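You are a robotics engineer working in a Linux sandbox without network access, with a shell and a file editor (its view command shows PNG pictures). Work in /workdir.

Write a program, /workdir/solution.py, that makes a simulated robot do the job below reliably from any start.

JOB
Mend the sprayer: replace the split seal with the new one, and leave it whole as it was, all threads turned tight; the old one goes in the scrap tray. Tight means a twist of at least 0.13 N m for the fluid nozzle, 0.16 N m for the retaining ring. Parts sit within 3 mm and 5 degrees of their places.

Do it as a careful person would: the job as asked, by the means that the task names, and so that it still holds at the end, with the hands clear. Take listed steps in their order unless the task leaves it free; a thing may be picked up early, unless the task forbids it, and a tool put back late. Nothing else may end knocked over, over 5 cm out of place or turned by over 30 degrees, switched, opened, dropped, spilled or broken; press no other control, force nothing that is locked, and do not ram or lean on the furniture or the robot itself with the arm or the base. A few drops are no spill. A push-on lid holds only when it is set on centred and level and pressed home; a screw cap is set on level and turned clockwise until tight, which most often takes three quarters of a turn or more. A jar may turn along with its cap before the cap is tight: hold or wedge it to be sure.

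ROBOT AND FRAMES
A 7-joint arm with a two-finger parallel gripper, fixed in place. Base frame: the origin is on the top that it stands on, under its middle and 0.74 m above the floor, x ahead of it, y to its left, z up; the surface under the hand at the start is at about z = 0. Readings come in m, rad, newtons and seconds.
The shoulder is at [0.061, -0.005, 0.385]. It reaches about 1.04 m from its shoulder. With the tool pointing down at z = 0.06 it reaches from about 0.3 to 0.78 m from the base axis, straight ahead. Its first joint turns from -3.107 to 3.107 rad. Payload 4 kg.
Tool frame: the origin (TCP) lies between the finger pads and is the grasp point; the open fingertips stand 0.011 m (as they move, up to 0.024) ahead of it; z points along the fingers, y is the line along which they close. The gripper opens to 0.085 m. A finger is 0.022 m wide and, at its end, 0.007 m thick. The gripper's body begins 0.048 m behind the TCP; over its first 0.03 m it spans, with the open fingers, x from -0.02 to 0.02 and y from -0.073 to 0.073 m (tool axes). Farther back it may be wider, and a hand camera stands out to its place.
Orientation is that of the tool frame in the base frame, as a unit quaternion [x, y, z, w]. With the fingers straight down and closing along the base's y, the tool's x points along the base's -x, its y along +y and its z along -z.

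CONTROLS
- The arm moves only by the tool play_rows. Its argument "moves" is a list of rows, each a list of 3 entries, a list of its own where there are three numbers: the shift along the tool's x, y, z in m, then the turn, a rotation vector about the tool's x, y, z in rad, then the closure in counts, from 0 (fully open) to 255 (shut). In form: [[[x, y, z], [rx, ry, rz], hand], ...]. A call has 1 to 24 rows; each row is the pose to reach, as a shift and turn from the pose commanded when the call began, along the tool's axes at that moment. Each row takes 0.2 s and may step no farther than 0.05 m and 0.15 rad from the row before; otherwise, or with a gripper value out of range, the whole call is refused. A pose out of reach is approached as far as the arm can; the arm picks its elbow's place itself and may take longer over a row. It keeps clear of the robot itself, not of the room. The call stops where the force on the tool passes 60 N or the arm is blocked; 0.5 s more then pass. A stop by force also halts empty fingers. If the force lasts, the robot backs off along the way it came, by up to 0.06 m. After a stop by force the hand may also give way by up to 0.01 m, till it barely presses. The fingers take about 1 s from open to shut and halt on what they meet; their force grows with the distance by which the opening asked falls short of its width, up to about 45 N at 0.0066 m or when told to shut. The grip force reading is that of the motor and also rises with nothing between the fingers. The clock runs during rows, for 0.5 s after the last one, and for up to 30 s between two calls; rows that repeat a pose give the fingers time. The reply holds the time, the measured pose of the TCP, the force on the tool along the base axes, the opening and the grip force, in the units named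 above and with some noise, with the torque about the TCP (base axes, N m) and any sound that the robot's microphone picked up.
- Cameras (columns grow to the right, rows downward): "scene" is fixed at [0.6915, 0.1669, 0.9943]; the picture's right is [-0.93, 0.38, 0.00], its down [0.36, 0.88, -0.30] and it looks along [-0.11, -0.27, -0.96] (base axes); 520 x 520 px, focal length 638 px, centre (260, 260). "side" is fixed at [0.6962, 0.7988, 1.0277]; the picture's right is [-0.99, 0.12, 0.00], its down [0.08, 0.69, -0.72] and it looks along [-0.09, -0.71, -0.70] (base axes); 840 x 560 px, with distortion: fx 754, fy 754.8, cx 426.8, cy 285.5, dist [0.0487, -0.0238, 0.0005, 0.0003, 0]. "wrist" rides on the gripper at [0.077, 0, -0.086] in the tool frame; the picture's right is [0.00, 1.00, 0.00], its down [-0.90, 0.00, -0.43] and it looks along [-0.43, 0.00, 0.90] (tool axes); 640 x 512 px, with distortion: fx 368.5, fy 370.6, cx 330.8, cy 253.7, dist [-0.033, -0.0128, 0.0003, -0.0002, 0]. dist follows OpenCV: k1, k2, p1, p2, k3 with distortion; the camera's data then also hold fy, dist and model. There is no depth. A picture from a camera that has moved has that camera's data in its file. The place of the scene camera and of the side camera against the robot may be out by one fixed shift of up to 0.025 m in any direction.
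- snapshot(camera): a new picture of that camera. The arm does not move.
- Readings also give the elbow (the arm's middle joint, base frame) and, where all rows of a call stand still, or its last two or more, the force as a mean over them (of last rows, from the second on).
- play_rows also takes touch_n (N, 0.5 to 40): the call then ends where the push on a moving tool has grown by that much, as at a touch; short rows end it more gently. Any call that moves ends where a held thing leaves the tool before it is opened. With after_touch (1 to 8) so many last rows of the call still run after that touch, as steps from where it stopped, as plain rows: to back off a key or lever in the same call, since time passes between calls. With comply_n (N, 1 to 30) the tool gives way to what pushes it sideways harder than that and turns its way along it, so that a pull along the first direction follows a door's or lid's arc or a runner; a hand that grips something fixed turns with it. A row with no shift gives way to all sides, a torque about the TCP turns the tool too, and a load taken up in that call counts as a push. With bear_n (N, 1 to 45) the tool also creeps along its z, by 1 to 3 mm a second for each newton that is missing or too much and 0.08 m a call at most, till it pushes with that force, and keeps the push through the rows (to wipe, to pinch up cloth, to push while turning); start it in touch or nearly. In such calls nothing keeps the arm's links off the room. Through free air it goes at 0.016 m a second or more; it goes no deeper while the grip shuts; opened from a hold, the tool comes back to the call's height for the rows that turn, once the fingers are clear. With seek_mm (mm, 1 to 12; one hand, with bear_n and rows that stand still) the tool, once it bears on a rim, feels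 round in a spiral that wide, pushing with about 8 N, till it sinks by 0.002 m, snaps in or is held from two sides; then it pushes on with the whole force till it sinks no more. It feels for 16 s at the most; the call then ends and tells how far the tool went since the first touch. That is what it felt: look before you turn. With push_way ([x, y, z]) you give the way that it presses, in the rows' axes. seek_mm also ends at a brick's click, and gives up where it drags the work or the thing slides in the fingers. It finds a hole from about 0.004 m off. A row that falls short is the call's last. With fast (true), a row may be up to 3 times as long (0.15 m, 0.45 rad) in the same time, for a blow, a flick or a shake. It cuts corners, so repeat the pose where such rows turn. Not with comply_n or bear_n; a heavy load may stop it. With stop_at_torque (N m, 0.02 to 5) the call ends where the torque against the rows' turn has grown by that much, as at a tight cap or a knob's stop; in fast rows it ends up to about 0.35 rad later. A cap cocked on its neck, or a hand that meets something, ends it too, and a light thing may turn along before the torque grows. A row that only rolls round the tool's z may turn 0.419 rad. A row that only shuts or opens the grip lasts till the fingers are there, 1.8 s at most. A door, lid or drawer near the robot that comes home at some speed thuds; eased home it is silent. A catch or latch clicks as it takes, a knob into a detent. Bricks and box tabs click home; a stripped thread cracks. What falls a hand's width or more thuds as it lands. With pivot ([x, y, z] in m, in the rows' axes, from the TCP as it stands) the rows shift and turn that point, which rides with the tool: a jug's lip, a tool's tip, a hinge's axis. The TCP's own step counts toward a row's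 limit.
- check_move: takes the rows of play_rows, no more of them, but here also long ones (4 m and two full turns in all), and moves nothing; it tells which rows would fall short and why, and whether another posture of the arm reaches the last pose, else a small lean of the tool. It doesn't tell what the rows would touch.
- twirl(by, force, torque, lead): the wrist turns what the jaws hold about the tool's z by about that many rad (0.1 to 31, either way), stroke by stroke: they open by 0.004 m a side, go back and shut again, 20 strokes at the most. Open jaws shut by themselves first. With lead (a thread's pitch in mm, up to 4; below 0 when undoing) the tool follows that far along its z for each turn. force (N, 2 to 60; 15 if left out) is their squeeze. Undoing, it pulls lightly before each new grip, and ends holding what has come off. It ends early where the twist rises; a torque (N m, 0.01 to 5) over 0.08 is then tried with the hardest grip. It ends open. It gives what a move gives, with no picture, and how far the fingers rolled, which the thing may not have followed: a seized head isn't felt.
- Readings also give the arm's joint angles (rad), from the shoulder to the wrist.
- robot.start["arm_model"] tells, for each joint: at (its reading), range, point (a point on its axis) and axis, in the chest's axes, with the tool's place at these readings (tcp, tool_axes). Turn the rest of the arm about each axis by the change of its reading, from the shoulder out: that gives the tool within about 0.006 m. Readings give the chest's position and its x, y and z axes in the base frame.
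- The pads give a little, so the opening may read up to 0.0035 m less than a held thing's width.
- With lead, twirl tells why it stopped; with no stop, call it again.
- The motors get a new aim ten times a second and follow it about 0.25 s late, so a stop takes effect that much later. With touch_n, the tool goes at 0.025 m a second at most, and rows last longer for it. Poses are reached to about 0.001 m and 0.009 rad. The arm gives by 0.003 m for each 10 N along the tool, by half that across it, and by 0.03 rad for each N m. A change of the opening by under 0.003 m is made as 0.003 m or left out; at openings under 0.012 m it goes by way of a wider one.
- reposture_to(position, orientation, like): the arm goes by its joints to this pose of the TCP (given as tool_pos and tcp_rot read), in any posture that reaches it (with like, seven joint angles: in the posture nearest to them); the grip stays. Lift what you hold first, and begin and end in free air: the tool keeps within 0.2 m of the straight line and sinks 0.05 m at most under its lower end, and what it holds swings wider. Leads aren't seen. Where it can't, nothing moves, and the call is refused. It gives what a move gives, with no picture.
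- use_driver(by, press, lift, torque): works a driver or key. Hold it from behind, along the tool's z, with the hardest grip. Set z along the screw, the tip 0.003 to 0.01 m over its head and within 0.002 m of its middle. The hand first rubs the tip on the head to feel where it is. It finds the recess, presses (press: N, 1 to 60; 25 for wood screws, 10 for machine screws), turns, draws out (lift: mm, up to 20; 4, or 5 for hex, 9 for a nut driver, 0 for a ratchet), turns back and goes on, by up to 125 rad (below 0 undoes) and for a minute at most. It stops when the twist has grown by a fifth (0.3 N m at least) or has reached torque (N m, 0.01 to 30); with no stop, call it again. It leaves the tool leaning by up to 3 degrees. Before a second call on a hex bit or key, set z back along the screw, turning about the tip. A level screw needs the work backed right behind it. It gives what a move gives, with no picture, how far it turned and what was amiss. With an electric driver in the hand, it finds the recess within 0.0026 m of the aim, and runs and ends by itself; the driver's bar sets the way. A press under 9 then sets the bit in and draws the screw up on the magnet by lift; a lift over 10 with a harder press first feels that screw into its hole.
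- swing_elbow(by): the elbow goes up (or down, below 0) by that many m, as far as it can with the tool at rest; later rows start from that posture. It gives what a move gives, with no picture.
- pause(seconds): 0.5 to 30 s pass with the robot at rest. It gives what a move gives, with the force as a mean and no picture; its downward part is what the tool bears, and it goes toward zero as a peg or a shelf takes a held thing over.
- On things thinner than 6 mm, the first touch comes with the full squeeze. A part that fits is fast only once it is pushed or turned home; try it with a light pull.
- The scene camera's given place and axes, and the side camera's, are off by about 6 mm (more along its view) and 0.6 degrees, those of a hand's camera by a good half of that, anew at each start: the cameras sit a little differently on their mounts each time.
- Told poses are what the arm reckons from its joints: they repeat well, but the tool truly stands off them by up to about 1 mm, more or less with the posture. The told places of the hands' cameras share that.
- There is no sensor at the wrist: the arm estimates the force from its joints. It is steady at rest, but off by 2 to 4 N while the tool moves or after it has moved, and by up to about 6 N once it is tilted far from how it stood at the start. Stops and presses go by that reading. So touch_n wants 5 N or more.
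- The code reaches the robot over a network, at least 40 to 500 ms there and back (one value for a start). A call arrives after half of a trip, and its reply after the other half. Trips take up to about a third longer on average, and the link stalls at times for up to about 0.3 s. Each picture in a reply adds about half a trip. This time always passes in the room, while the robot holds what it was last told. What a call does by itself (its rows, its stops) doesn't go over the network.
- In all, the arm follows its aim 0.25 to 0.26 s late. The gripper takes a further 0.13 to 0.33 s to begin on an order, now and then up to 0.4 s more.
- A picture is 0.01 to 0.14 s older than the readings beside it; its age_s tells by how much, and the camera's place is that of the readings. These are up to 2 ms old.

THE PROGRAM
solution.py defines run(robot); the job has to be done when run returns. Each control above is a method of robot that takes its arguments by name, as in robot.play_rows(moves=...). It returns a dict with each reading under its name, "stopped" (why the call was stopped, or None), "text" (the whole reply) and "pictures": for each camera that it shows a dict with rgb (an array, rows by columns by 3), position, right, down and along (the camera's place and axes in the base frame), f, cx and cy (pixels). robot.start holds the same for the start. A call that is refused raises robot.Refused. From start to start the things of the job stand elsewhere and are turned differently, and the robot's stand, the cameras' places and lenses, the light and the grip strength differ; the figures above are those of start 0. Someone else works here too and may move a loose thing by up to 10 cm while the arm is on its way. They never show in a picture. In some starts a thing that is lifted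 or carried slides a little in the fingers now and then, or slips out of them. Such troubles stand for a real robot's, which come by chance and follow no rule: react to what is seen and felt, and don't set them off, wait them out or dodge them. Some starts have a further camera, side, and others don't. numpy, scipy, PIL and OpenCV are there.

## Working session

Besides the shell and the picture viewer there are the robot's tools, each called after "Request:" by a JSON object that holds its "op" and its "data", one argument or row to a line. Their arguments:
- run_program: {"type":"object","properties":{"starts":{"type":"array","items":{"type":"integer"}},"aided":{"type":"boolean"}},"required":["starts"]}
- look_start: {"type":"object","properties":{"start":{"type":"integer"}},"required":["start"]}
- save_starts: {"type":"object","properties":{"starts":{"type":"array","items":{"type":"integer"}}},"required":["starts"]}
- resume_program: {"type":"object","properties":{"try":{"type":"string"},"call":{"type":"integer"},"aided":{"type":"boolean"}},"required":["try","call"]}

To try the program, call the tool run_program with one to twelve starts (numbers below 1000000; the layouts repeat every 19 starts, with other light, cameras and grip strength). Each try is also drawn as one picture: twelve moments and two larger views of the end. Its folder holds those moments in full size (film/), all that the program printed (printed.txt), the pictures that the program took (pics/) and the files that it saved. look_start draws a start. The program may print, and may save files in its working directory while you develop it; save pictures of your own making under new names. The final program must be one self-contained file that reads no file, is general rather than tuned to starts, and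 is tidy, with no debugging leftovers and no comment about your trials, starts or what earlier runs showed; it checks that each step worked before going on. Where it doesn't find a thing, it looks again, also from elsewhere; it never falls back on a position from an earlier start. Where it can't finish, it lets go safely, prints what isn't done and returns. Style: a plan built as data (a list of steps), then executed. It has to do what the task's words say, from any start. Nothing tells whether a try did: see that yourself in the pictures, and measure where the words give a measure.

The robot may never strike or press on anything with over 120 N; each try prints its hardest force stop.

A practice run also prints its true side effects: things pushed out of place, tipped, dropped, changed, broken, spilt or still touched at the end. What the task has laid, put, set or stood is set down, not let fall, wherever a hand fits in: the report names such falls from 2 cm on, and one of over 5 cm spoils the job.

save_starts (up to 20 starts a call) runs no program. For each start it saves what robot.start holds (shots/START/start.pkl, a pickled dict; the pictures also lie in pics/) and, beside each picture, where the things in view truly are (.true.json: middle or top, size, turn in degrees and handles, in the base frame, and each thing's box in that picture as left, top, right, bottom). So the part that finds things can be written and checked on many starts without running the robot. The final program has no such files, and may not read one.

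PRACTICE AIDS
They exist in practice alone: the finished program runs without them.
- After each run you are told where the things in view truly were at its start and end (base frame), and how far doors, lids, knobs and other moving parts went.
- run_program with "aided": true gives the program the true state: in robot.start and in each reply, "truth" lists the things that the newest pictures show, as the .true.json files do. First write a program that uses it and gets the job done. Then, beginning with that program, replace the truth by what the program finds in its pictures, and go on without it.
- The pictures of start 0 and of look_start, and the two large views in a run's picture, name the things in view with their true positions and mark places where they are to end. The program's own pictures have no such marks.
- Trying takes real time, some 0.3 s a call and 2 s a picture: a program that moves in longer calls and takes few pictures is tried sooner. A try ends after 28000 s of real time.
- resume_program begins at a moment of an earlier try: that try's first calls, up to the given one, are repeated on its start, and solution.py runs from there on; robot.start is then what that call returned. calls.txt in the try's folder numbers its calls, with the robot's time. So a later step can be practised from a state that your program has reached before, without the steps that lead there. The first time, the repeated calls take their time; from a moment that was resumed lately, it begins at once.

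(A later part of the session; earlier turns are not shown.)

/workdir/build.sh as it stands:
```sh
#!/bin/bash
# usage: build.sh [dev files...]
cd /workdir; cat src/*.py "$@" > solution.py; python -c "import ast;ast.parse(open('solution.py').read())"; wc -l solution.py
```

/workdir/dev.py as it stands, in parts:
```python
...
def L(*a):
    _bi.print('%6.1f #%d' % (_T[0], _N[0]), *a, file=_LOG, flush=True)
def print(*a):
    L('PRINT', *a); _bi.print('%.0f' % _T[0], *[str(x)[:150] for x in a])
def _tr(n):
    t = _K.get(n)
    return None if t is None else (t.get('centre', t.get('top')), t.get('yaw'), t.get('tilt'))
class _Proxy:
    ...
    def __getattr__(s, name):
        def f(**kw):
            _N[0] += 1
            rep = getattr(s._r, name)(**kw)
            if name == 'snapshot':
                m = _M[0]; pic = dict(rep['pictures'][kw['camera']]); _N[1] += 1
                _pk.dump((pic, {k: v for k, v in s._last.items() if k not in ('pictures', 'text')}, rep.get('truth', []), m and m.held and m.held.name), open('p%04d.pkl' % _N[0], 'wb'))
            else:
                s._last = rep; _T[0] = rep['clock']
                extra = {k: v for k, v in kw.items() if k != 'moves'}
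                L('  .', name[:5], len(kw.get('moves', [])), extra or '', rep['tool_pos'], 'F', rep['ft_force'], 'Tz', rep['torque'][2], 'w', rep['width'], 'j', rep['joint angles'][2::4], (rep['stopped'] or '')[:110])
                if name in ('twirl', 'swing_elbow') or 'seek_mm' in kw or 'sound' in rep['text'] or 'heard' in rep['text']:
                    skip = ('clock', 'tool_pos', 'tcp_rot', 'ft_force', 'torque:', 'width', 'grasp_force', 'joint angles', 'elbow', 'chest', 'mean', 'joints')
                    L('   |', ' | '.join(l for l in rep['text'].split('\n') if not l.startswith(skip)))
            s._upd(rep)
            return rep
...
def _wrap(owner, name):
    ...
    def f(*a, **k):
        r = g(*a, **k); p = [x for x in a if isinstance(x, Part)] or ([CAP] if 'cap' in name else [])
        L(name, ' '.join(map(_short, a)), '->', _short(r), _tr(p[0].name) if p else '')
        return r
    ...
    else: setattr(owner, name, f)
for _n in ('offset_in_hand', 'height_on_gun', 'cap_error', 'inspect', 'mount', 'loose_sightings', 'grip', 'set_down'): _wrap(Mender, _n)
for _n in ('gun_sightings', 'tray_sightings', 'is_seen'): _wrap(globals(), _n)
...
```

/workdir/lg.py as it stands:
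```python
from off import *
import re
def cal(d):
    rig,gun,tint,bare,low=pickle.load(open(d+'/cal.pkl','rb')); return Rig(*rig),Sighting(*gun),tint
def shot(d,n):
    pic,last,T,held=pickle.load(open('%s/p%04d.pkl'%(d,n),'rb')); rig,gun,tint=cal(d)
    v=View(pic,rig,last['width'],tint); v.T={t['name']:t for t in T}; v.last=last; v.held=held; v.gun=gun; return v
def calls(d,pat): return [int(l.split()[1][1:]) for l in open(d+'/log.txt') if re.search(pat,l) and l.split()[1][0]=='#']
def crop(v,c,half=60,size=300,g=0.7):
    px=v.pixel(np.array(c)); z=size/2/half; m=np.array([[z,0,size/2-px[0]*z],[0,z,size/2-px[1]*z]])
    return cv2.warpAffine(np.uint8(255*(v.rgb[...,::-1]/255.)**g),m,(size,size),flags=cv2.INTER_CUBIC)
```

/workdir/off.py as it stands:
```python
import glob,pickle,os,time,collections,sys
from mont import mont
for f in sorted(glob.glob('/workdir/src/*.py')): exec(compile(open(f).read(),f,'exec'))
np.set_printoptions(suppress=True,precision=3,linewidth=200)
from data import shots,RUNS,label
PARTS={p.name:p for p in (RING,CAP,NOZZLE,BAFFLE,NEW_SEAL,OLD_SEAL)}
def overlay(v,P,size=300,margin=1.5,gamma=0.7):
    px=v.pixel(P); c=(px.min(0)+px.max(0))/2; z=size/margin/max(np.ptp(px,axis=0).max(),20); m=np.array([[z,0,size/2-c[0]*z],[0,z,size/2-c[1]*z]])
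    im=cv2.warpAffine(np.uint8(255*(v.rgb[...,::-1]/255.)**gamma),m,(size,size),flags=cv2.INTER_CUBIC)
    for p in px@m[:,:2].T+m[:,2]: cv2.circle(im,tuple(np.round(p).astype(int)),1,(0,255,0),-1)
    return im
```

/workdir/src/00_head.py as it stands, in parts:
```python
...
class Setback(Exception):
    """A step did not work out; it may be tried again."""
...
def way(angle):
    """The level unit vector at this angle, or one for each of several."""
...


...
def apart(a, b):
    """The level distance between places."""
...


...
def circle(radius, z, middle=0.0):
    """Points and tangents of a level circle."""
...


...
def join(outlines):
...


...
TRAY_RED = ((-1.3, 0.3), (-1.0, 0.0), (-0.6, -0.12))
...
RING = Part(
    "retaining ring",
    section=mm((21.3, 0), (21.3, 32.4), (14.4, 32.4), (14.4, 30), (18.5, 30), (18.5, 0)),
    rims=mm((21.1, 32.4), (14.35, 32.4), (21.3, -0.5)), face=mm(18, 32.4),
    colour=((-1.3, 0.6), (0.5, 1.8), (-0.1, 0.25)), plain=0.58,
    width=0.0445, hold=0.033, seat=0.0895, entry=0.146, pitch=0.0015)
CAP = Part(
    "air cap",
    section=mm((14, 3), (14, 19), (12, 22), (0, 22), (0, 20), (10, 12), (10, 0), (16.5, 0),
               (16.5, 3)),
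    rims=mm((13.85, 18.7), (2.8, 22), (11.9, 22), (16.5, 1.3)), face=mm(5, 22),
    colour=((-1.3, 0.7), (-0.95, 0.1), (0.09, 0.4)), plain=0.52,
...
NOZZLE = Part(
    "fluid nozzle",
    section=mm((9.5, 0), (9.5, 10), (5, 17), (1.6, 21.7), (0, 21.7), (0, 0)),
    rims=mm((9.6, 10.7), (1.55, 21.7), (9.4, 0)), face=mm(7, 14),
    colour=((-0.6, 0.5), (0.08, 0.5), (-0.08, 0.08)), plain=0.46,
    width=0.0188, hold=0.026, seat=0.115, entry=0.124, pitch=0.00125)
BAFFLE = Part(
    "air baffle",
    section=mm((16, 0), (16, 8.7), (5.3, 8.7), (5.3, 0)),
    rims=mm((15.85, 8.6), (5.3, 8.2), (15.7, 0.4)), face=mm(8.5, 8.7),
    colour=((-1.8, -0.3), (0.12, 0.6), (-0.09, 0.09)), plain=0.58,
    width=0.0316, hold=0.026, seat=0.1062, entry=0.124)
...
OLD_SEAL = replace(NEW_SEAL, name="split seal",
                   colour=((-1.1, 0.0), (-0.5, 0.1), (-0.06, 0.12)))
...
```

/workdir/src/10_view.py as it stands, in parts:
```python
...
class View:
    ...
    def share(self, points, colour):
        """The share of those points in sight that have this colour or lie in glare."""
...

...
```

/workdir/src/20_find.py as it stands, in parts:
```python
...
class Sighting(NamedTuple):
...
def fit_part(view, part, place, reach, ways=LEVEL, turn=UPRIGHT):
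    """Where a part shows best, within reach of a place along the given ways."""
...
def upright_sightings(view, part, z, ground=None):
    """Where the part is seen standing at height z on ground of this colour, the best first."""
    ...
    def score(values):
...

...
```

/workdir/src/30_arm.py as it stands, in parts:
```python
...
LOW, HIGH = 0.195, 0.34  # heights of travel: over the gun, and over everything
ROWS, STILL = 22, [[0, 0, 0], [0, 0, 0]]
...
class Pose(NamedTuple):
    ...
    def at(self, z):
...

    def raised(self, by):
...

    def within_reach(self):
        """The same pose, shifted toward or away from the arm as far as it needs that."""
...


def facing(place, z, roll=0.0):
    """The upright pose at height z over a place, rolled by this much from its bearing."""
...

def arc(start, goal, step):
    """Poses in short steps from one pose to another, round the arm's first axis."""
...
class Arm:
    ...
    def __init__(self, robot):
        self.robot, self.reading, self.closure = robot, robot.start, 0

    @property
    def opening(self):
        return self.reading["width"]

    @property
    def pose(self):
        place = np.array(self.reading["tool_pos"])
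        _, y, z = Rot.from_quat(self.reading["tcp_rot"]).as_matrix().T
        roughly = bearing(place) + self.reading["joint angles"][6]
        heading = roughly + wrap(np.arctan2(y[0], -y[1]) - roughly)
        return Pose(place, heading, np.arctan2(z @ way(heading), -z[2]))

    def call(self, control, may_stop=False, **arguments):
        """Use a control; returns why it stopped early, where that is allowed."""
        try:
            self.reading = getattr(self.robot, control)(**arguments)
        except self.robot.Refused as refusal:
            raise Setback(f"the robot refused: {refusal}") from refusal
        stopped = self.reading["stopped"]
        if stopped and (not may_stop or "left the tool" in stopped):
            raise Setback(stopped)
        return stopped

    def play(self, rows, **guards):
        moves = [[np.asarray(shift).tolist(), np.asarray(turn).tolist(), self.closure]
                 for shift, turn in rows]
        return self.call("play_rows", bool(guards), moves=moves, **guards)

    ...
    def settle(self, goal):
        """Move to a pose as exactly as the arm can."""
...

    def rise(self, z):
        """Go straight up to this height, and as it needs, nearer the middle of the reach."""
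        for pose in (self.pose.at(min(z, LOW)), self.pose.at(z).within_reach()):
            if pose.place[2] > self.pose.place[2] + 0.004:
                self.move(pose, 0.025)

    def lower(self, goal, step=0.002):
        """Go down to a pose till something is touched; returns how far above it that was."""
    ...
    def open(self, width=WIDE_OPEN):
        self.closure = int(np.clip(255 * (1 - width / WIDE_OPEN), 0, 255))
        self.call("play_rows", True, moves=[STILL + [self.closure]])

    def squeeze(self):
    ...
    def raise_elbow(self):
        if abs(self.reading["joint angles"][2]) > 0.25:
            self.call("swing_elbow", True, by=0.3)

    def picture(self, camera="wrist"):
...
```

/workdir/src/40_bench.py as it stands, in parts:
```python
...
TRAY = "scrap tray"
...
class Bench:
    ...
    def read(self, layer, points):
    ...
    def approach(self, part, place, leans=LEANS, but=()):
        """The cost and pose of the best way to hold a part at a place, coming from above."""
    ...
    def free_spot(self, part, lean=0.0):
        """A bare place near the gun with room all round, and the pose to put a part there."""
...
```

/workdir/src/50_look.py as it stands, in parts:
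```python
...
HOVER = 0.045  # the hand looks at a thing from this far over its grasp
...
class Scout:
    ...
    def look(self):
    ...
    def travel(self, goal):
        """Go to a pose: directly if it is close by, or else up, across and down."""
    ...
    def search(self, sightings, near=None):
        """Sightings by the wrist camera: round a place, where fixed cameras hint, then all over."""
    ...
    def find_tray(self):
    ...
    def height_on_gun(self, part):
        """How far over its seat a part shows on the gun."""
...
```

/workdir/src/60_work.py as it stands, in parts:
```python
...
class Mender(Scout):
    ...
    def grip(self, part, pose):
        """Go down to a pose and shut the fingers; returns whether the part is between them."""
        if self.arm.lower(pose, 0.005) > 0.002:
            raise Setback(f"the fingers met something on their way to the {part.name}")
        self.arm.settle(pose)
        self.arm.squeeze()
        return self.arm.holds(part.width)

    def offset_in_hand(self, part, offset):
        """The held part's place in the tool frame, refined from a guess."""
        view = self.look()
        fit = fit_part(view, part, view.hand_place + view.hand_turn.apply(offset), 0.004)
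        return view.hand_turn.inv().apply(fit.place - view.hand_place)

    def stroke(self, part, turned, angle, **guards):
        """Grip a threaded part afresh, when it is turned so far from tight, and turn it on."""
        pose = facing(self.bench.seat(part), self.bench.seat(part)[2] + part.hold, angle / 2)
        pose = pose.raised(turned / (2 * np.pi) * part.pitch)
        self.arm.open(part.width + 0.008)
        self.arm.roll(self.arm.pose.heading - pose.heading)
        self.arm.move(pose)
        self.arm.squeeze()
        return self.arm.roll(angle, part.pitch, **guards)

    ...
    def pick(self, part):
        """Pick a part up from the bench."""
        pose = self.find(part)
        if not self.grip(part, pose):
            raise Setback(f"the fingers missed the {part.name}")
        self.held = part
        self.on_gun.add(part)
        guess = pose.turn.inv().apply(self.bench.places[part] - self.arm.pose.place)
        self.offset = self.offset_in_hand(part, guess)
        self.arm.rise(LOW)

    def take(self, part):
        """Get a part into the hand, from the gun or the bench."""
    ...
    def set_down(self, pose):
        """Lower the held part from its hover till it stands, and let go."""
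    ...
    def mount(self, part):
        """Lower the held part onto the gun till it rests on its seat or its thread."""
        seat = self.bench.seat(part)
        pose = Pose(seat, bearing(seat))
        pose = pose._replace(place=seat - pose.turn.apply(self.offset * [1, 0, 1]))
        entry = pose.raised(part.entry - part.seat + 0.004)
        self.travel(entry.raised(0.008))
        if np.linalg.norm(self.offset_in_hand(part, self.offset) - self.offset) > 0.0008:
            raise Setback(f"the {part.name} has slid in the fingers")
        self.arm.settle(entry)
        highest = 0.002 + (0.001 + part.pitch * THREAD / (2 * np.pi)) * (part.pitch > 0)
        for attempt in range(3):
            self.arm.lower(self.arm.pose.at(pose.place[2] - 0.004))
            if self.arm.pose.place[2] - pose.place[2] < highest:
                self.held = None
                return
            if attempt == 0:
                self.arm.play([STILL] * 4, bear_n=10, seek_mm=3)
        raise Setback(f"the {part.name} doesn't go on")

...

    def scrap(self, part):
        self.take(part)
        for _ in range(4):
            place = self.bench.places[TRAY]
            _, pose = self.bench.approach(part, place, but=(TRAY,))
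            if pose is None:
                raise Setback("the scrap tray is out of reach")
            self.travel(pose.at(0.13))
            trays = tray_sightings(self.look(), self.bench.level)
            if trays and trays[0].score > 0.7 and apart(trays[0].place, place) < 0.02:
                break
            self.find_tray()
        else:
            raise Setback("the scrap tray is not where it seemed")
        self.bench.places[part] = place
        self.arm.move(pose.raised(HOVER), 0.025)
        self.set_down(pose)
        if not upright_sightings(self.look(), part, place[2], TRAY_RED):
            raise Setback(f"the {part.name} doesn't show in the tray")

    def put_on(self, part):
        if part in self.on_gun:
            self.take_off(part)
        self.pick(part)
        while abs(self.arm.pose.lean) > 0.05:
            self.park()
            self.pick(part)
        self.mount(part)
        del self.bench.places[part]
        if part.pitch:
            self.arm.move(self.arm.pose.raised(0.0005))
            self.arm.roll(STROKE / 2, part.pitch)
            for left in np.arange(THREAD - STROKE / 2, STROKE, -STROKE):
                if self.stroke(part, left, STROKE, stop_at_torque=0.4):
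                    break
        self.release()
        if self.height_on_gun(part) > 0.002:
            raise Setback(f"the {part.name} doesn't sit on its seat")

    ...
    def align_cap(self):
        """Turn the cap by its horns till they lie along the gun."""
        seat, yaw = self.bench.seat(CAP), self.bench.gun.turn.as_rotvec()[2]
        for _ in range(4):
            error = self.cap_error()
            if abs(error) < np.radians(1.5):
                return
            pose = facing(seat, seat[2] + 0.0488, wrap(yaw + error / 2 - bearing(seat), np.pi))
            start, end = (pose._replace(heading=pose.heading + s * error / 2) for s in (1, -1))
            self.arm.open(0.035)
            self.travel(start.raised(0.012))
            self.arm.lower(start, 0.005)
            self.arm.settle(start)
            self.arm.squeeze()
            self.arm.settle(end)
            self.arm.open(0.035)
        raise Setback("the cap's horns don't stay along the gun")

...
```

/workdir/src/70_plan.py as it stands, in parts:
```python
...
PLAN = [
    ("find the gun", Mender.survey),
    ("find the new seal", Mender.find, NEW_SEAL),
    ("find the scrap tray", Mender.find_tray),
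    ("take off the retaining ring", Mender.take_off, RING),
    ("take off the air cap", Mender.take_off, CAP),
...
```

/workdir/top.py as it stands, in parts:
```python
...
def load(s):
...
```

```bash
cd /workdir && python - <<'E'
def sub(f,a,b):
    s=open(f).read(); assert s.count(a)==1,(f,a,s.count(a)); open(f,'w').write(s.replace(a,b))
f='src/30_arm.py'
sub(f,'''        self.robot, self.reading, self.closure = robot, robot.start, 0
''','''        self.robot, self.reading, self.closure = robot, robot.start, 0
        self.aim = self.measured  # the commanded place and turn, as far as they are known

    @property
    def measured(self):
        return np.array(self.reading["tool_pos"]), Rot.from_quat(self.reading["tcp_rot"])
''')
sub(f,'''        place = np.array(self.reading["tool_pos"])
        _, y, z = Rot.from_quat(self.reading["tcp_rot"]).as_matrix().T
''','''        place, turn = self.measured
        _, y, z = turn.as_matrix().T
''')
sub(f,'''        stopped = self.reading["stopped"]
''','''        self.aim, stopped = self.measured, self.reading["stopped"]
''')
s=open(f).read(); i=s.index('    def play(self'); j=s.index('    def rise(self')
s=s[:i]+'''    def play(self, rows, may_stop=False, **guards):
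        """Play (shift, turn) rows. The arm scatters round its aim, so that is kept track of."""
        place, turn = self.aim
        moves = [[np.asarray(shift).tolist(), np.asarray(rotation).tolist(), self.closure]
                 for shift, rotation in rows]
        stopped = self.call("play_rows", may_stop or bool(guards), moves=moves, **guards)
        place, turn = place + turn.apply(moves[-1][0]), turn * Rot.from_rotvec(moves[-1][1])
        miss, tilt = self.aim[0] - place, (turn.inv() * self.aim[1]).as_rotvec()
        if not stopped and np.linalg.norm(miss) < 0.0025 and np.linalg.norm(tilt) < 0.03:
            self.aim = place + 0.3 * miss, turn * Rot.from_rotvec(0.3 * tilt)
        return stopped

    def move(self, goal, step=0.04, within=0.003, **guards):
        """Move to a pose; returns whether a guard ended the move."""
        for _ in range(6):
            poses, back = arc(self.pose, goal, step), self.aim[1].inv()
            rows = [(back.apply(pose.place - self.aim[0]), (back * pose.turn).as_rotvec())
                    for pose in poses[:ROWS]]
            if self.play(rows + rows[-1:], **guards):
                return True
            miss = np.linalg.norm(self.pose.place - goal.place)
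            if len(poses) <= ROWS and (guards or miss < within):
                return False
        if miss > 0.003:
            raise Setback("the arm can't get to a pose")
        return False

'''+s[j:]
open(f,'w').write(s)
sub(f,'''        self.call("play_rows", True, moves=[STILL + [self.closure]])
''','''        self.play([STILL], may_stop=True)
''')
sub(f,'[2]) > 0.25:','[2]) > 0.6:')
f='src/60_work.py'
sub(f,'''        self.arm.settle(pose)
        self.arm.squeeze()
        return self.arm.holds''','''        self.arm.move(pose, within=0.0008)
        self.arm.squeeze()
        return self.arm.holds''')
s=open(f).read(); i=s.index('    def offset_in_hand'); j=s.index('    def stroke')
s=s[:i]+'''    def fit_in_hand(self, view, reach):
        """The held part's place in the tool frame, within reach of its last, and its score."""
        place = view.hand_place + view.hand_turn.apply(self.offset)
        fit = fit_part(view, self.held, place, reach, way(self.arm.pose.heading)[None])
        return view.hand_turn.inv().apply(fit.place - view.hand_place), fit.score

    def has_slid(self):
        view = self.look()
        (near, near_score), (best, score) = (self.fit_in_hand(view, r) for r in (0.0002, 0.005))
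        offset = best if score > near_score + 0.04 else near
        return score < self.held.plain - 0.12 or np.linalg.norm(offset - self.offset) > 0.0009

'''+s[j:]
open(f,'w').write(s)
sub(f,'''        guess = pose.turn.inv().apply(self.bench.places[part] - self.arm.pose.place)
        self.offset = self.offset_in_hand(part, guess)
''','''        place, turn = self.arm.measured
        self.offset = turn.inv().apply(self.bench.places[part] - place) * [1, 0, 1]
        self.offset, _ = self.fit_in_hand(self.look(), 0.003)
''')
sub(f,'''pose.turn.apply(self.offset * [1, 0, 1]))''','''pose.turn.apply(self.offset))''')
sub(f,'''        if np.linalg.norm(self.offset_in_hand(part, self.offset) - self.offset) > 0.0008:''','''        if self.has_slid():''')
sub(f,'''        self.arm.settle(entry)
''','''        self.arm.move(entry, within=0.0006)
''')
sub(f,'''            self.arm.lower(self.arm.pose.at(pose.place[2] - 0.004))
''','''            self.arm.lower((self.arm.pose if attempt else pose).at(pose.place[2] - 0.004))
''')
sub(f,'''        self.arm.roll(self.arm.pose.heading - pose.heading)
        self.arm.move(pose)
''','''        self.arm.roll(self.arm.pose.heading - pose.heading)
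        self.arm.move(pose, within=0.001)
''')
sub(f,'''            self.arm.settle(start)
            self.arm.squeeze()
            self.arm.settle(end)''','''            self.arm.move(start, within=0.0008)
            self.arm.squeeze()
            self.arm.move(end)''')
s=open(f).read(); i=s.index('    def scrap'); j=s.index('    def put_on')
s=s[:i]+'''    def scrap(self, part):
        self.take(part)
        for _ in range(3):
            place = self.bench.places[TRAY]
            _, pose = self.bench.approach(part, place, but=(TRAY,))
            if pose is None:
                raise Setback("the scrap tray is out of reach")
            self.travel(pose.at(0.11))
            if self.look().share(circle(0.04, 0.003, place)[0], TRAY_RED) > 0.72:
                break
            self.find_tray()
        else:
            raise Setback("the scrap tray is not where it seemed")
        self.bench.places[part] = place
        self.arm.move(pose.raised(HOVER), 0.025)
        self.set_down(pose)
        if not upright_sightings(self.look(), part, place[2], TRAY_RED):
            raise Setback(f"the {part.name} doesn't show in the tray")

'''+s[j:]
open(f,'w').write(s)
sub('dev.py',"'offset_in_hand',","'fit_in_hand',")
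sub('dev.py',"""        r = g(*a, **k); p = [x for x in a if isinstance(x, Part)] or ([CAP] if 'cap' in name else [])""","""        r = g(*a, **k); p = [x for x in a if isinstance(x, Part)] or ([CAP] if 'cap' in name else [a[0].held] if 'in_hand' in name else [])""")
sub('dev.py',"if name in ('twirl', 'swing_elbow') or","if name in ('twirl',) or")
E
cat > t8.py <<'E'
from lg import *
for d in sorted(glob.glob('runs/015_*')):
    for n in calls(d,'tray_sightings'):
        v=shot(d,n)
        if v.hand_place[2]<0.15:
            c=np.array(v.T['gun scrap']['top']); print(d[9:],[round(v.share(circle(0.04,0.003,c+[x,0,0])[0],TRAY_RED),2) for x in (0,.01,.02,.03,.05)])
for s in (1,2,3,4,5,6,9,10,11,12,15,17,18): print(s,pickle.load(open(f'shots/{s}/start.pkl','rb'))['tool_pos'][0],end='; ')
E
python t8.py
cat > exa.py <<'E'

def _tighten(self, part):
    seat = self.bench.seat(part); a = self.arm
    pose = facing(seat, seat[2] + part.hold + 0.0003, 2.45)
    self.travel(pose.at(0.165)); self.look(); a.lower(pose, 0.005)
    for rep in range(3):
        a.open(part.width + 0.008); a.roll(a.pose.heading - pose.heading); a.move(pose)
        if rep < 2: a.squeeze()
        out = []; t0 = a.reading['torque'][2]
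        for k in range(12 if rep != 1 else 8):
            a.roll(0.4, part.pitch * (rep == 0)); out.append((_K[part.name]['yaw'], a.reading['torque'][2]))
        L('TIGHT', part.name, rep, t0, 'g', a.reading['grasp_force'], ' '.join('%d/%.2f' % o for o in out))
    self.height_on_gun(part)
def _drops(self):
    a = self.arm; rng = np.random.default_rng(int(a.reading['clock'] * 10))
    spot, _ = self.bench.free_spot(OLD_SEAL)
    for rep in range(3):
        for part in (NOZZLE, CAP, RING, BAFFLE):
            try:
                self.travel(facing(self.bench.gun.place, HIGH, 2)); a.picture('scene'); c = _K[part.name]['c']
                if c[2] > 0.025 or c[2] < -0.002: L('SKIP', part.name); continue
                cost, pose = self.bench.approach(part, c * [1, 1, 0], [0])
                if pose is None: L('SKIP', part.name); continue
                pose = pose.at(max(0.0262, c[2] + 0.012)); a.open(part.width + 0.03); self.travel(pose.raised(0.05)); a.lower(pose, 0.005); a.squeeze()
                if a.opening < 0.005: L('MISS', part.name); a.open(); a.rise(LOW); continue
                before = _tr(part.name); a.rise(LOW); del self.bench.places[part]
                spot, pose = self.bench.free_spot(part)
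                self.travel(pose._replace(lean=rng.uniform(0.05, 0.5)).at(rng.uniform(0.07, 0.195))); z = a.pose.place[2]
                a.open(); a.call('pause', seconds=4); a.picture('scene'); a.call('pause', seconds=0.5); c = _K[part.name]['c']
                L('DROP', part.name, before, 'z %.3f' % z, 'went %.3f' % apart(c, spot), _K[part.name])
                self.bench.places[part] = c * [1, 1, 0]
                self.travel(facing(spot, HIGH, 0).within_reach()); self.look(); L('PIC high', part.name)
                if c[2] > 0.025 or c[2] < -0.002: continue
                cost, pose = self.bench.approach(part, c * [1, 1, 0], [0])
                if pose is None: continue
                for roll in (1.57, 0, -1.57):
                    p = facing(c + [0.004, -0.003, 0], 0.14, roll)
                    (self.travel if roll > 1 else a.move)(p); self.look(); L('PIC close', part.name)
            except Setback as e:
                L('SETBACK', e); a.open(); a.rise(LOW)
_run2 = run
def run(robot):
    if robot.start['tool_pos'][0] in DROPS: PLAN[7:] = [('drops', _drops)]
    else: PLAN[11] = ('tight', _tighten, NOZZLE); PLAN[15] = ('tight', _tighten, RING)
    _run2(robot)
E
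python - <<'E'
import pickle
open('/workdir/exa.py','a').write('DROPS = %r\n'%[pickle.load(open(f'/workdir/shots/{s}/start.pkl','rb'))['tool_pos'][0] for s in (1,4,5,6,10,11)])
E
tail -1 exa.py; ./build.sh dev.py exa.py
```

```text
start0 [np.float64(0.96), np.float64(0.94), np.float64(0.87), np.float64(0.76), np.float64(0.43)]
start13 [np.float64(1.0), np.float64(0.99), np.float64(0.78), np.float64(0.68), np.float64(0.54)]
start14 [np.float64(1.0), np.float64(0.69), np.float64(0.66), np.float64(0.77), np.float64(0.33)]
start14 [np.float64(0.82), np.float64(0.7), np.float64(0.69), np.float64(0.77), np.float64(0.37)]
start14 [np.float64(1.0), np.float64(0.7), np.float64(0.71), np.float64(0.8), np.float64(0.36)]
start14 [np.float64(1.0), np.float64(0.71), np.float64(0.72), np.float64(0.78), np.float64(0.34)]
start14 [np.float64(1.0), np.float64(0.7), np.float64(0.7), np.float64(0.76), np.float64(0.32)]
start14 [np.float64(1.0), np.float64(0.7), np.float64(0.72), np.float64(0.82), np.float64(0.34)]
start14 [np.float64(1.0), np.float64(0.7), np.float64(0.72), np.float64(0.78), np.float64(0.33)]
start14 [np.float64(1.0), np.float64(0.7), np.float64(0.71), np.float64(0.77), np.float64(0.33)]
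start16 [np.float64(1.0), np.float64(1.0), np.float64(0.79), np.float64(0.69), np.float64(0.5)]
start7 [np.float64(0.92), np.float64(1.0), np.float64(0.8), np.float64(0.7), np.float64(0.54)]
start8 [np.float64(1.0), np.float64(0.92), np.float64(0.76), np.float64(0.67), np.float64(0.52)]
1 0.4951; 2 0.427; 3 0.5073; 4 0.3429; 5 0.2081; 6 0.4001; 9 0.4855; 10 0.4571; 11 0.4743; 12 0.1611; 15 0.3404; 17 0.1785; 18 0.4844; DROPS = [0.4951, 0.3429, 0.2081, 0.4001, 0.4571, 0.4743]
1356 solution.py
```

Request:
{"op": "run_program", "data": {
  "starts": [1,4,5,6,10,11,2,3,12,15,18,17],
  "aided": true
}}

```text
start 1: the program ran to its end; ended at 871 s after 428 calls; force stops 0; side effects: gun nozzle on the floor; picture: runs/016_start1/film.png
truly, at the start (base frame, m): new seal middle [0.296, 0.276, 0.004], turned -133.0 degrees; air cap middle [0.442, -0.124, 0.13], turned -45.0 degrees; retaining ring middle [0.442, -0.124, 0.107], turned -45.0 degrees; gun scrap top [0.715, -0.27, 0.004], turned -70.0 degrees; gun leaflet middle [0.743, 0.057, 0.133], turned -58.0 degrees
truly, at the end (base frame, m): new seal middle [0.296, 0.276, 0.004], turned -133.0 degrees; air baffle middle [0.483, -0.001, 0.005], turned 79.0 degrees; air cap middle [0.418, -0.144, 0.014], turned -140.0 degrees; retaining ring middle [0.431, -0.319, 0.017], turned 41.0 degrees; split seal middle [0.442, -0.124, 0.102], turned -45.0 degrees; gun scrap top [0.715, -0.27, 0.004], turned -70.0 degrees; gun leaflet middle [0.743, 0.057, 0.133], turned -58.0 degrees; scrap tray middle [0.715, -0.27, 0.013], turned -70.0 degrees
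870 The sprayer is mended.

start 4: the program ran to its end; ended at 747 s after 379 calls; force stops 0; side effects: none; picture: runs/016_start4/film.png
truly, at the start (base frame, m): new seal middle [0.717, 0.05, 0.004], turned -92.0 degrees; air cap middle [0.583, 0.018, 0.13], turned 135.0 degrees; retaining ring middle [0.583, 0.018, 0.107], turned 135.0 degrees; gun scrap top [0.259, 0.212, 0.004], turned 146.0 degrees; scrap tray middle [0.259, 0.212, 0.013], turned 146.0 degrees
truly, at the end (base frame, m): new seal middle [0.717, 0.05, 0.004], turned -92.0 degrees; air baffle middle [0.511, -0.094, 0.005], turned 126.0 degrees; air cap middle [0.74, -0.146, 0.014], turned 57.0 degrees; fluid nozzle middle [0.604, -0.124, 0.011], turned 61.0 degrees; retaining ring middle [0.752, -0.093, 0.017], turned 112.0 degrees; split seal middle [0.583, 0.018, 0.102], turned 135.0 degrees; gun scrap top [0.259, 0.212, 0.004], turned 146.0 degrees; gun leaflet middle [0.488, -0.275, 0.133], turned 132.0 degrees; scrap tray middle [0.259, 0.212, 0.013], turned 146.0 degrees
747 The sprayer is mended.

start 5: the program ran to its end; ended at 754 s after 420 calls; force stops 0; side effects: none; picture: runs/016_start5/film.png
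truly, at the start (base frame, m): new seal middle [0.756, -0.201, 0.004], turned -62.0 degrees; air cap middle [0.5, -0.225, 0.13], turned -180.0 degrees; retaining ring middle [0.5, -0.225, 0.107], turned 180.0 degrees; gun scrap top [0.158, -0.419, 0.004], turned 175.0 degrees; scrap tray middle [0.158, -0.419, 0.013], turned 175.0 degrees; gun leaflet middle [0.41, -0.608, 0.133], turned -176.0 degrees
truly, at the end (base frame, m): new seal middle [0.756, -0.201, 0.004], turned -62.0 degrees; air baffle middle [0.586, -0.341, 0.005], turned 163.0 degrees; air cap middle [0.788, -0.246, 0.016], turned -8.0 degrees; fluid nozzle middle [0.558, -0.101, 0.008], turned 54.0 degrees; retaining ring middle [0.652, -0.403, 0.017], turned 22.0 degrees; split seal middle [0.5, -0.224, 0.102], turned 180.0 degrees; gun scrap top [0.158, -0.419, 0.004], turned 175.0 degrees; gun leaflet middle [0.41, -0.608, 0.133], turned -176.0 degrees
242 Setback (take off the fluid nozzle): stopped in row 6: the held thing left the tool; the commanded pose is now the measured one
754 The sprayer is mended.

start 6: the program ran to its end; ended at 997 s after 445 calls; force stops 0; side effects: gun nozzle on the floor; picture: runs/016_start6/film.png
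truly, at the start (base frame, m): new seal middle [0.196, -0.275, 0.004], turned -64.0 degrees; air cap middle [0.477, 0.018, 0.13], turned 45.0 degrees; retaining ring middle [0.477, 0.018, 0.107], turned 45.0 degrees; gun scrap top [0.658, 0.355, 0.004], turned 77.0 degrees
truly, at the end (base frame, m): new seal middle [0.196, -0.275, 0.004], turned -64.0 degrees; air baffle middle [0.491, -0.123, 0.005], turned -88.0 degrees; air cap middle [0.799, -0.043, 0.014], turned -80.0 degrees; retaining ring middle [0.583, -0.157, 0.017], turned -47.0 degrees; split seal middle [0.477, 0.018, 0.102], turned 46.0 degrees; gun scrap top [0.658, 0.355, 0.004], turned 77.0 degrees
996 The sprayer is mended.

start 10: the program ran to its end; ended at 679 s after 392 calls; force stops 0; side effects: none; picture: runs/016_start10/film.png
truly, at the start (base frame, m): new seal middle [0.001, 0.358, 0.004], turned 124.0 degrees; air cap middle [0.4, 0.225, 0.13], turned 0.0 degrees; retaining ring middle [0.4, 0.225, 0.107], turned 0.0 degrees; gun scrap top [0.748, 0.209, 0.004], turned 15.0 degrees
truly, at the end (base frame, m): new seal middle [0.001, 0.358, 0.004], turned 124.0 degrees; air baffle middle [0.392, 0.349, 0.005], turned -46.0 degrees; air cap middle [0.484, 0.347, 0.016], turned 162.0 degrees; fluid nozzle middle [0.303, 0.324, 0.008], turned -26.0 degrees; retaining ring middle [0.559, 0.12, 0.017], turned -64.0 degrees; split seal middle [0.4, 0.224, 0.102], turned 0.0 degrees; gun scrap top [0.748, 0.209, 0.004], turned 15.0 degrees
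679 The sprayer is mended.

start 11: the program ran to its end; ended at 779 s after 425 calls; force stops 0; side effects: none; picture: runs/016_start11/film.png
truly, at the start (base frame, m): new seal middle [0.051, -0.441, 0.004], turned -59.0 degrees; air cap middle [0.35, -0.325, 0.13], turned 0.0 degrees; fluid nozzle middle [0.35, -0.325, 0.126], turned 0.0 degrees; retaining ring middle [0.35, -0.325, 0.107], turned 0.0 degrees; gun scrap top [0.664, -0.18, 0.004], turned 4.0 degrees; gun leaflet middle [0.467, 0.027, 0.133], turned 8.0 degrees; scrap tray middle [0.664, -0.18, 0.013], turned 4.0 degrees
truly, at the end (base frame, m): new seal middle [0.051, -0.441, 0.004], turned -59.0 degrees; air baffle middle [0.278, -0.459, 0.016], turned -65.0 degrees; air cap middle [0.385, -0.463, 0.016], turned -19.0 degrees; fluid nozzle middle [0.556, -0.55, 0.01], turned -144.0 degrees; retaining ring middle [0.249, -0.354, 0.017], turned -25.0 degrees; split seal middle [0.35, -0.325, 0.102], turned 0.0 degrees; gun scrap top [0.664, -0.18, 0.004], turned 4.0 degrees
778 The sprayer is mended.

start 2: the program ran to its end; ended at 950 s after 581 calls; force stops 0; side effects: none; picture: runs/016_start2/film.png
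truly, at the start (base frame, m): new seal middle [0.674, 0.383, 0.004], turned -94.0 degrees; air cap middle [0.583, 0.265, 0.13], turned -135.0 degrees; retaining ring middle [0.583, 0.265, 0.107], turned -135.0 degrees; gun scrap top [0.392, -0.058, 0.004], turned -149.0 degrees; scrap tray middle [0.392, -0.058, 0.013], turned -149.0 degrees
truly, at the end (base frame, m): new seal middle [0.583, 0.265, 0.102], turned -111.0 degrees; air cap middle [0.584, 0.265, 0.13], turned -135.0 degrees; fluid nozzle middle [0.583, 0.265, 0.126], turned 123.0 degrees; retaining ring middle [0.583, 0.265, 0.107], turned 150.0 degrees; split seal middle [0.392, -0.057, 0.008], turned -172.0 degrees; gun scrap top [0.392, -0.058, 0.004], turned -149.0 degrees; gun leaflet middle [0.813, 0.117, 0.133], turned -139.0 degrees
164 Setback (take off the air cap): something is in the way of the air cap
171 Setback (clear the hand): something is in the way of the air cap
178 Setback (clear the hand): something is in the way of the air cap
186 Setback (clear the hand): something is in the way of the air cap
192 Setback (clear the hand): something is in the way of the air cap
714 Setback (screw on the retaining ring): the retaining ring has slid in the fingers
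721 Setback (clear the hand): something is in the way of the retaining ring
728 Setback (clear the hand): something is in the way of the retaining ring
735 Setback (clear the hand): something is in the way of the retaining ring
741 Setback (clear the hand): something is in the way of the retaining ring
950 The sprayer is mended.

start 3: the program ran to its end; ended at 919 s after 478 calls; force stops 0; side effects: none; picture: runs/016_start3/film.png
truly, at the start (base frame, m): new seal middle [0.656, -0.167, 0.004], turned -12.0 degrees; air cap middle [0.654, -0.053, 0.13], turned 135.0 degrees; retaining ring middle [0.654, -0.053, 0.107], turned 135.0 degrees; gun scrap top [0.417, 0.216, 0.004], turned 175.0 degrees; scrap tray middle [0.417, 0.216, 0.013], turned 175.0 degrees
truly, at the end (base frame, m): new seal middle [0.654, -0.053, 0.102], turned 43.0 degrees; air cap middle [0.655, -0.053, 0.13], turned 135.0 degrees; fluid nozzle middle [0.654, -0.053, 0.126], turned 38.0 degrees; retaining ring middle [0.654, -0.053, 0.107], turned 59.0 degrees; split seal middle [0.415, 0.215, 0.008], turned 171.0 degrees; gun scrap top [0.417, 0.216, 0.004], turned 175.0 degrees; gun leaflet middle [0.453, -0.349, 0.133], turned 130.0 degrees
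918 The sprayer is mended.

start 12: the program ran to its end; ended at 880 s after 513 calls; force stops 0; side effects: none; picture: runs/016_start12/film.png
truly, at the start (base frame, m): new seal middle [0.406, 0.038, 0.004], turned -101.0 degrees; air cap middle [0.275, 0.4, 0.13], turned 90.0 degrees; retaining ring middle [0.275, 0.4, 0.107], turned 90.0 degrees; gun scrap top [0.301, 0.738, 0.004], turned 95.0 degrees; gun leaflet middle [-0.056, 0.47, 0.133], turned 101.0 degrees
truly, at the end (base frame, m): new seal middle [0.275, 0.4, 0.102], turned -45.0 degrees; air cap middle [0.276, 0.4, 0.13], turned 90.0 degrees; fluid nozzle middle [0.275, 0.4, 0.126], turned -6.0 degrees; retaining ring middle [0.275, 0.4, 0.107], turned 12.0 degrees; split seal middle [0.299, 0.747, 0.008], turned 100.0 degrees; gun scrap top [0.301, 0.739, 0.004], turned 95.0 degrees; gun leaflet middle [-0.056, 0.47, 0.133], turned 101.0 degrees
589 Setback (put on the air cap): stopped in row 6: the held thing left the tool; the commanded pose is now the measured one
880 The sprayer is mended.

start 15: the program ran to its end; ended at 837 s after 478 calls; force stops 0; side effects: none; picture: runs/016_start15/film.png
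truly, at the start (base frame, m): new seal middle [0.782, -0.408, 0.004], turned -110.0 degrees; air cap middle [0.619, -0.159, 0.13], turned 135.0 degrees; retaining ring middle [0.619, -0.159, 0.107], turned 135.0 degrees; gun scrap top [0.408, 0.003, 0.004], turned 142.0 degrees; gun leaflet middle [0.312, -0.318, 0.133], turned 148.0 degrees
truly, at the end (base frame, m): new seal middle [0.619, -0.158, 0.102], turned -96.0 degrees; air cap middle [0.619, -0.158, 0.13], turned 135.0 degrees; fluid nozzle middle [0.619, -0.159, 0.126], turned 41.0 degrees; retaining ring middle [0.619, -0.159, 0.107], turned 59.0 degrees; split seal middle [0.405, 0.005, 0.008], turned 152.0 degrees; gun scrap top [0.408, 0.003, 0.004], turned 142.0 degrees; scrap tray middle [0.408, 0.003, 0.013], turned 142.0 degrees; gun leaflet middle [0.312, -0.318, 0.133], turned 148.0 degrees
837 The sprayer is mended.

start 18: the program ran to its end; ended at 734 s after 353 calls; force stops 3, the hardest at 67 N; side effects: none; picture: runs/016_start18/film.png
truly, at the start (base frame, m): new seal middle [0.706, 0.008, 0.004], turned 3.0 degrees; air cap middle [0.548, 0.053, 0.13], turned 135.0 degrees; retaining ring middle [0.548, 0.053, 0.107], turned 135.0 degrees; gun scrap top [0.185, 0.292, 0.004], turned 140.0 degrees; gun leaflet middle [0.388, -0.206, 0.133], turned 153.0 degrees
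truly, at the end (base frame, m): new seal middle [0.706, 0.008, 0.004], turned 3.0 degrees; air baffle middle [0.548, 0.053, 0.11], turned 135.0 degrees; air cap middle [0.728, 0.127, 0.014], turned 95.0 degrees; fluid nozzle middle [0.548, 0.053, 0.126], turned 135.0 degrees; retaining ring middle [0.62, -0.06, 0.017], turned 31.0 degrees; gun scrap top [0.185, 0.292, 0.004], turned 140.0 degrees; gun leaflet middle [0.441, -0.143, 0.133], turned 160.0 degrees
196 Setback (take off the air cap): stopped in row 6: the held thing left the tool; the commanded pose is now the measured one
456 Setback (take off the air cap): stopped in row 6: the force on the tool passed its limit at 67 N (the readings are from after the stop); the commanded
462 Setback (take off the air cap): stopped in row 13: the force on the tool passed its limit at 60 N (the readings are from after the stop); the commande
729 Setback (take off the air cap): stopped in row 6: the force on the tool passed its limit at 66 N (the readings are from after the stop); the commanded
734 Not done: take off the air cap; take off the fluid nozzle; take off the air baffle; put the split seal in the scrap tray; put on the new seal; put on the air ba

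start 17: the program ran to its end; ended at 865 s after 462 calls; force stops 0; side effects: none; picture: runs/016_start17/film.png
truly, at the start (base frame, m): new seal middle [0.607, -0.283, 0.004], turned -48.0 degrees; air cap middle [0.5, -0.225, 0.13], turned -180.0 degrees; retaining ring middle [0.5, -0.225, 0.107], turned 180.0 degrees; gun scrap top [0.212, -0.398, 0.004], turned -163.0 degrees; scrap tray middle [0.212, -0.398, 0.013], turned -163.0 degrees
truly, at the end (base frame, m): new seal middle [0.5, -0.225, 0.102], turned -48.0 degrees; air cap middle [0.5, -0.225, 0.13], turned 180.0 degrees; fluid nozzle middle [0.5, -0.225, 0.126], turned 84.0 degrees; retaining ring middle [0.5, -0.225, 0.107], turned 102.0 degrees; split seal middle [0.213, -0.402, 0.008], turned 138.0 degrees; gun scrap top [0.212, -0.398, 0.004], turned -163.0 degrees
865 The sprayer is mended.
```

```bash
cd /workdir; grep -h TIGHT runs/016_*/log.txt | cut -c13-240; grep -h DROP runs/016_*/log.txt | python -c "
import sys,re
R=[]
for l in sys.stdin:
    m=re.search(r'DROP (\D+) \(.*, (\d+)\) z (\S+) went (\S+) .*centre.: \[(.*?)\].*tilt.: (\d+)',l); R.append((m[1],float(m[3]),int(m[2]),float(m[4]),m[5].split(',')[2],int(m[6])))
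for n in sorted({r[0] for r in R}): print(n,' '.join('[z%.2f %d>%d %dcm h%s]'%(r[1],r[2],r[5],r[3]*100,r[4].strip()[2:]) for r in sorted(R) if r[0]==n))
"
```

```text
TIGHT fluid nozzle 0 -0.02 g 51.4 68/-0.09 45/-0.09 22/-0.18 5/0.05 -2/0.15 -3/0.16 -3/0.14 -3/0.10 -4/0.12 -4/0.22 -4/0.06 -4/-0.04
TIGHT fluid nozzle 1 -0.06 g 51.4 -4/0.20 -5/0.08 -5/0.11 -5/0.00 -5/0.10 -5/0.23 -6/0.04 -6/-0.01
TIGHT fluid nozzle 2 -0.15 g 0.0 -6/-0.06 -6/-0.06 -6/-0.01 -6/-0.06 -6/-0.09 -6/-0.01 -6/-0.11 -6/-0.10 -6/-0.07 -6/-0.05 -6/-0.09 -6/-0.04
TIGHT retaining ring 0 -0.01 g 48.1 66/0.00 43/-0.07 20/0.23 12/0.73 12/0.80 12/0.72 12/0.91 12/0.80 12/0.88 12/0.88 12/0.76 12/0.71
TIGHT retaining ring 1 -0.05 g 50.6 12/0.61 12/0.79 12/0.80 12/0.86 12/0.82 12/0.87 12/0.86 12/0.86
TIGHT retaining ring 2 -0.04 g 0.0 12/-0.04 12/-0.08 12/0.01 12/-0.08 12/-0.15 12/-0.06 12/-0.05 12/-0.01 12/-0.06 12/-0.18 12/-0.11 12/-0.06
TIGHT fluid nozzle 0 0.16 g 39.6 112/0.08 89/0.07 66/0.19 48/0.34 44/0.28 43/0.32 43/0.26 43/0.07 43/0.15 42/0.25 42/0.37 42/0.24
TIGHT fluid nozzle 1 0.0 g 38.9 42/0.26 42/0.40 41/0.30 41/0.35 41/0.14 41/0.41 41/0.31 41/0.15
TIGHT fluid nozzle 2 0.15 g 0.1 41/0.04 41/0.12 41/0.08 41/0.11 41/0.04 41/-0.02 41/0.01 41/0.10 41/0.17 41/0.08 41/0.12 41/0.06
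TIGHT retaining ring 0 0.09 g 38.8 112/0.10 89/0.09 66/0.23 59/0.48 59/0.34 59/0.47 59/0.50 59/0.43 59/0.32 59/0.41 59/0.42 59/0.41
TIGHT retaining ring 1 0.04 g 37.5 59/0.53 59/0.54 59/0.47 59/0.50 59/0.40 59/0.44 59/0.46 59/0.47
TIGHT retaining ring 2 0.09 g 0.1 59/-0.02 59/0.08 59/0.11 59/-0.04 59/0.10 59/0.04 59/0.03 59/0.02 59/0.05 59/0.01 59/0.02 59/0.09
TIGHT fluid nozzle 0 0.16 g 38.5 157/-0.01 134/0.17 112/0.00 95/0.32 88/0.28 87/0.37 87/0.31 87/0.10 87/0.22 86/0.26 86/0.20 86/0.12
TIGHT fluid nozzle 1 0.11 g 38.2 86/0.20 85/0.25 85/0.02 85/0.23 85/0.18 85/0.28 84/0.08 84/0.24
TIGHT fluid nozzle 2 -0.07 g 0.1 84/0.09 84/0.08 84/0.05 84/-0.03 84/0.04 84/0.03 84/0.04 84/0.08 84/0.01 84/-0.03 84/0.02 84/0.05
TIGHT retaining ring 0 0.06 g 36.9 156/0.08 133/0.11 110/0.30 102/0.55 102/0.61 102/0.72 102/0.90 102/0.87 102/0.76 102/0.84 102/0.74 102/0.73
TIGHT retaining ring 1 0.06 g 37.7 102/0.42 102/0.92 102/0.80 102/0.92 102/0.66 102/0.89 102/0.81 102/0.95
TIGHT retaining ring 2 -0.05 g 0.1 102/0.06 102/0.02 102/0.09 102/0.06 102/0.03 102/-0.09 102/0.00 102/0.19 102/0.02 102/0.08 102/0.11 102/0.20
TIGHT fluid nozzle 0 -0.3 g 38.6 -166/-0.04 171/-0.19 148/-0.10 127/0.15 126/-0.15 126/0.05 126/-0.04 125/-0.04 125/-0.14 125/-0.20 125/0.11 125/0.14
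TIGHT fluid nozzle 1 -0.36 g 39.1 124/-0.11 124/-0.06 124/0.04 124/0.15 123/-0.15 123/-0.16 123/0.04 123/-0.10
TIGHT fluid nozzle 2 -0.2 g 0.1 123/-0.13 123/-0.22 123/-0.17 123/-0.19 123/-0.21 123/-0.24 123/-0.22 123/-0.19 123/-0.18 123/-0.24 123/-0.28 123/-0.32
TIGHT retaining ring 0 -0.21 g 36.1 -157/-0.15 -179/-0.18 158/-0.01 150/-0.04 150/0.15 150/0.15 150/0.12 150/-0.01 150/0.06 150/0.18 150/0.06 150/0.33
TIGHT retaining ring 1 -0.26 g 37.4 150/0.13 150/0.09 150/0.17 150/0.06 150/0.02 150/0.11 150/-0.12 150/-0.05
TIGHT retaining ring 2 -0.18 g 0.2 150/-0.15 150/-0.17 150/-0.08 150/-0.16 150/-0.24 150/-0.30 150/-0.22 150/-0.15 150/-0.14 150/-0.12 150/-0.18 150/-0.20
TIGHT fluid nozzle 0 -0.21 g 50.7 111/-0.11 88/-0.07 65/-0.09 47/0.03 42/0.16 42/0.04 40/0.05 40/0.20 40/0.13 39/-0.08 39/0.07 39/0.05
TIGHT fluid nozzle 1 -0.01 g 50.8 39/0.00 39/0.05 39/-0.09 38/0.34 38/0.17 38/0.02 38/0.03 38/-0.04
TIGHT fluid nozzle 2 -0.06 g 0.0 38/-0.12 38/-0.06 38/-0.14 38/-0.18 38/-0.15 38/-0.05 38/-0.18 38/-0.14 38/-0.16 38/-0.18 38/-0.01 38/-0.17
TIGHT retaining ring 0 -0.23 g 49.2 113/-0.10 90/-0.14 68/-0.02 59/0.76 59/0.94 59/0.75 59/0.91 59/0.72 59/0.66 59/0.55 59/0.61 59/0.54
TIGHT retaining ring 1 -0.21 g 50.3 59/0.80 59/0.67 59/0.62 59/0.83 59/0.88 59/0.75 59/0.80 59/0.69
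TIGHT retaining ring 2 -0.18 g 0.0 59/-0.24 59/-0.26 59/0.01 59/-0.04 59/-0.13 59/-0.12 59/-0.22 59/-0.12 59/-0.15 59/0.00 59/-0.08 59/-0.16
air baffle [z0.08 180>180 0cm h005] [z0.09 0>0 0cm h005] [z0.09 0>0 0cm h005] [z0.09 0>0 2cm h005] [z0.11 0>0 0cm h005] [z0.11 0>180 1cm h005] [z0.13 0>180 2cm h005] [z0.14 180>180 0cm h005] [z0.15 90>90 0cm h016] [z0.15 180>180 1cm h005] [z0.15 0>180 1cm h005] [z0.16 0>0 0cm h005] [z0.16 0>90 0cm h016] [z0.19 0>0 0cm h005] [z0.19 0>0 0cm h005]
air cap [z0.07 99>0 3cm h016] [z0.09 0>0 4cm h016] [z0.10 0>99 10cm h014] [z0.11 0>99 10cm h014] [z0.12 0>99 22cm h014] [z0.13 0>99 13cm h014] [z0.17 0>99 10cm h014] [z0.18 0>0 5cm h016] [z0.18 0>0 0cm h016] [z0.19 99>180 15cm h016]
fluid nozzle [z0.08 89>127 0cm h008] [z0.08 0>90 6cm h01] [z0.09 0>127 1cm h008] [z0.11 90>0 2cm h011] [z0.11 90>90 3cm h01] [z0.12 0>127 0cm h008] [z0.13 0>0 0cm h011] [z0.14 0>0 12cm h011] [z0.16 90>127 0cm h008] [z0.17 127>127 12cm h008] [z0.18 0>90 11cm h01] [z0.18 0>90 4cm h01] [z0.19 0>90 3cm h01]
retaining ring [z0.07 0>180 7cm h017] [z0.08 0>180 10cm h017] [z0.09 0>180 11cm h017] [z0.09 0>180 12cm h017] [z0.09 0>180 9cm h017] [z0.09 180>0 11cm h017] [z0.13 180>0 13cm h017] [z0.14 180>180 1cm h017] [z0.15 0>90 0cm h023] [z0.18 0>0 6cm h017] [z0.18 180>180 33cm h017] [z0.19 180>0 10cm h017]
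```

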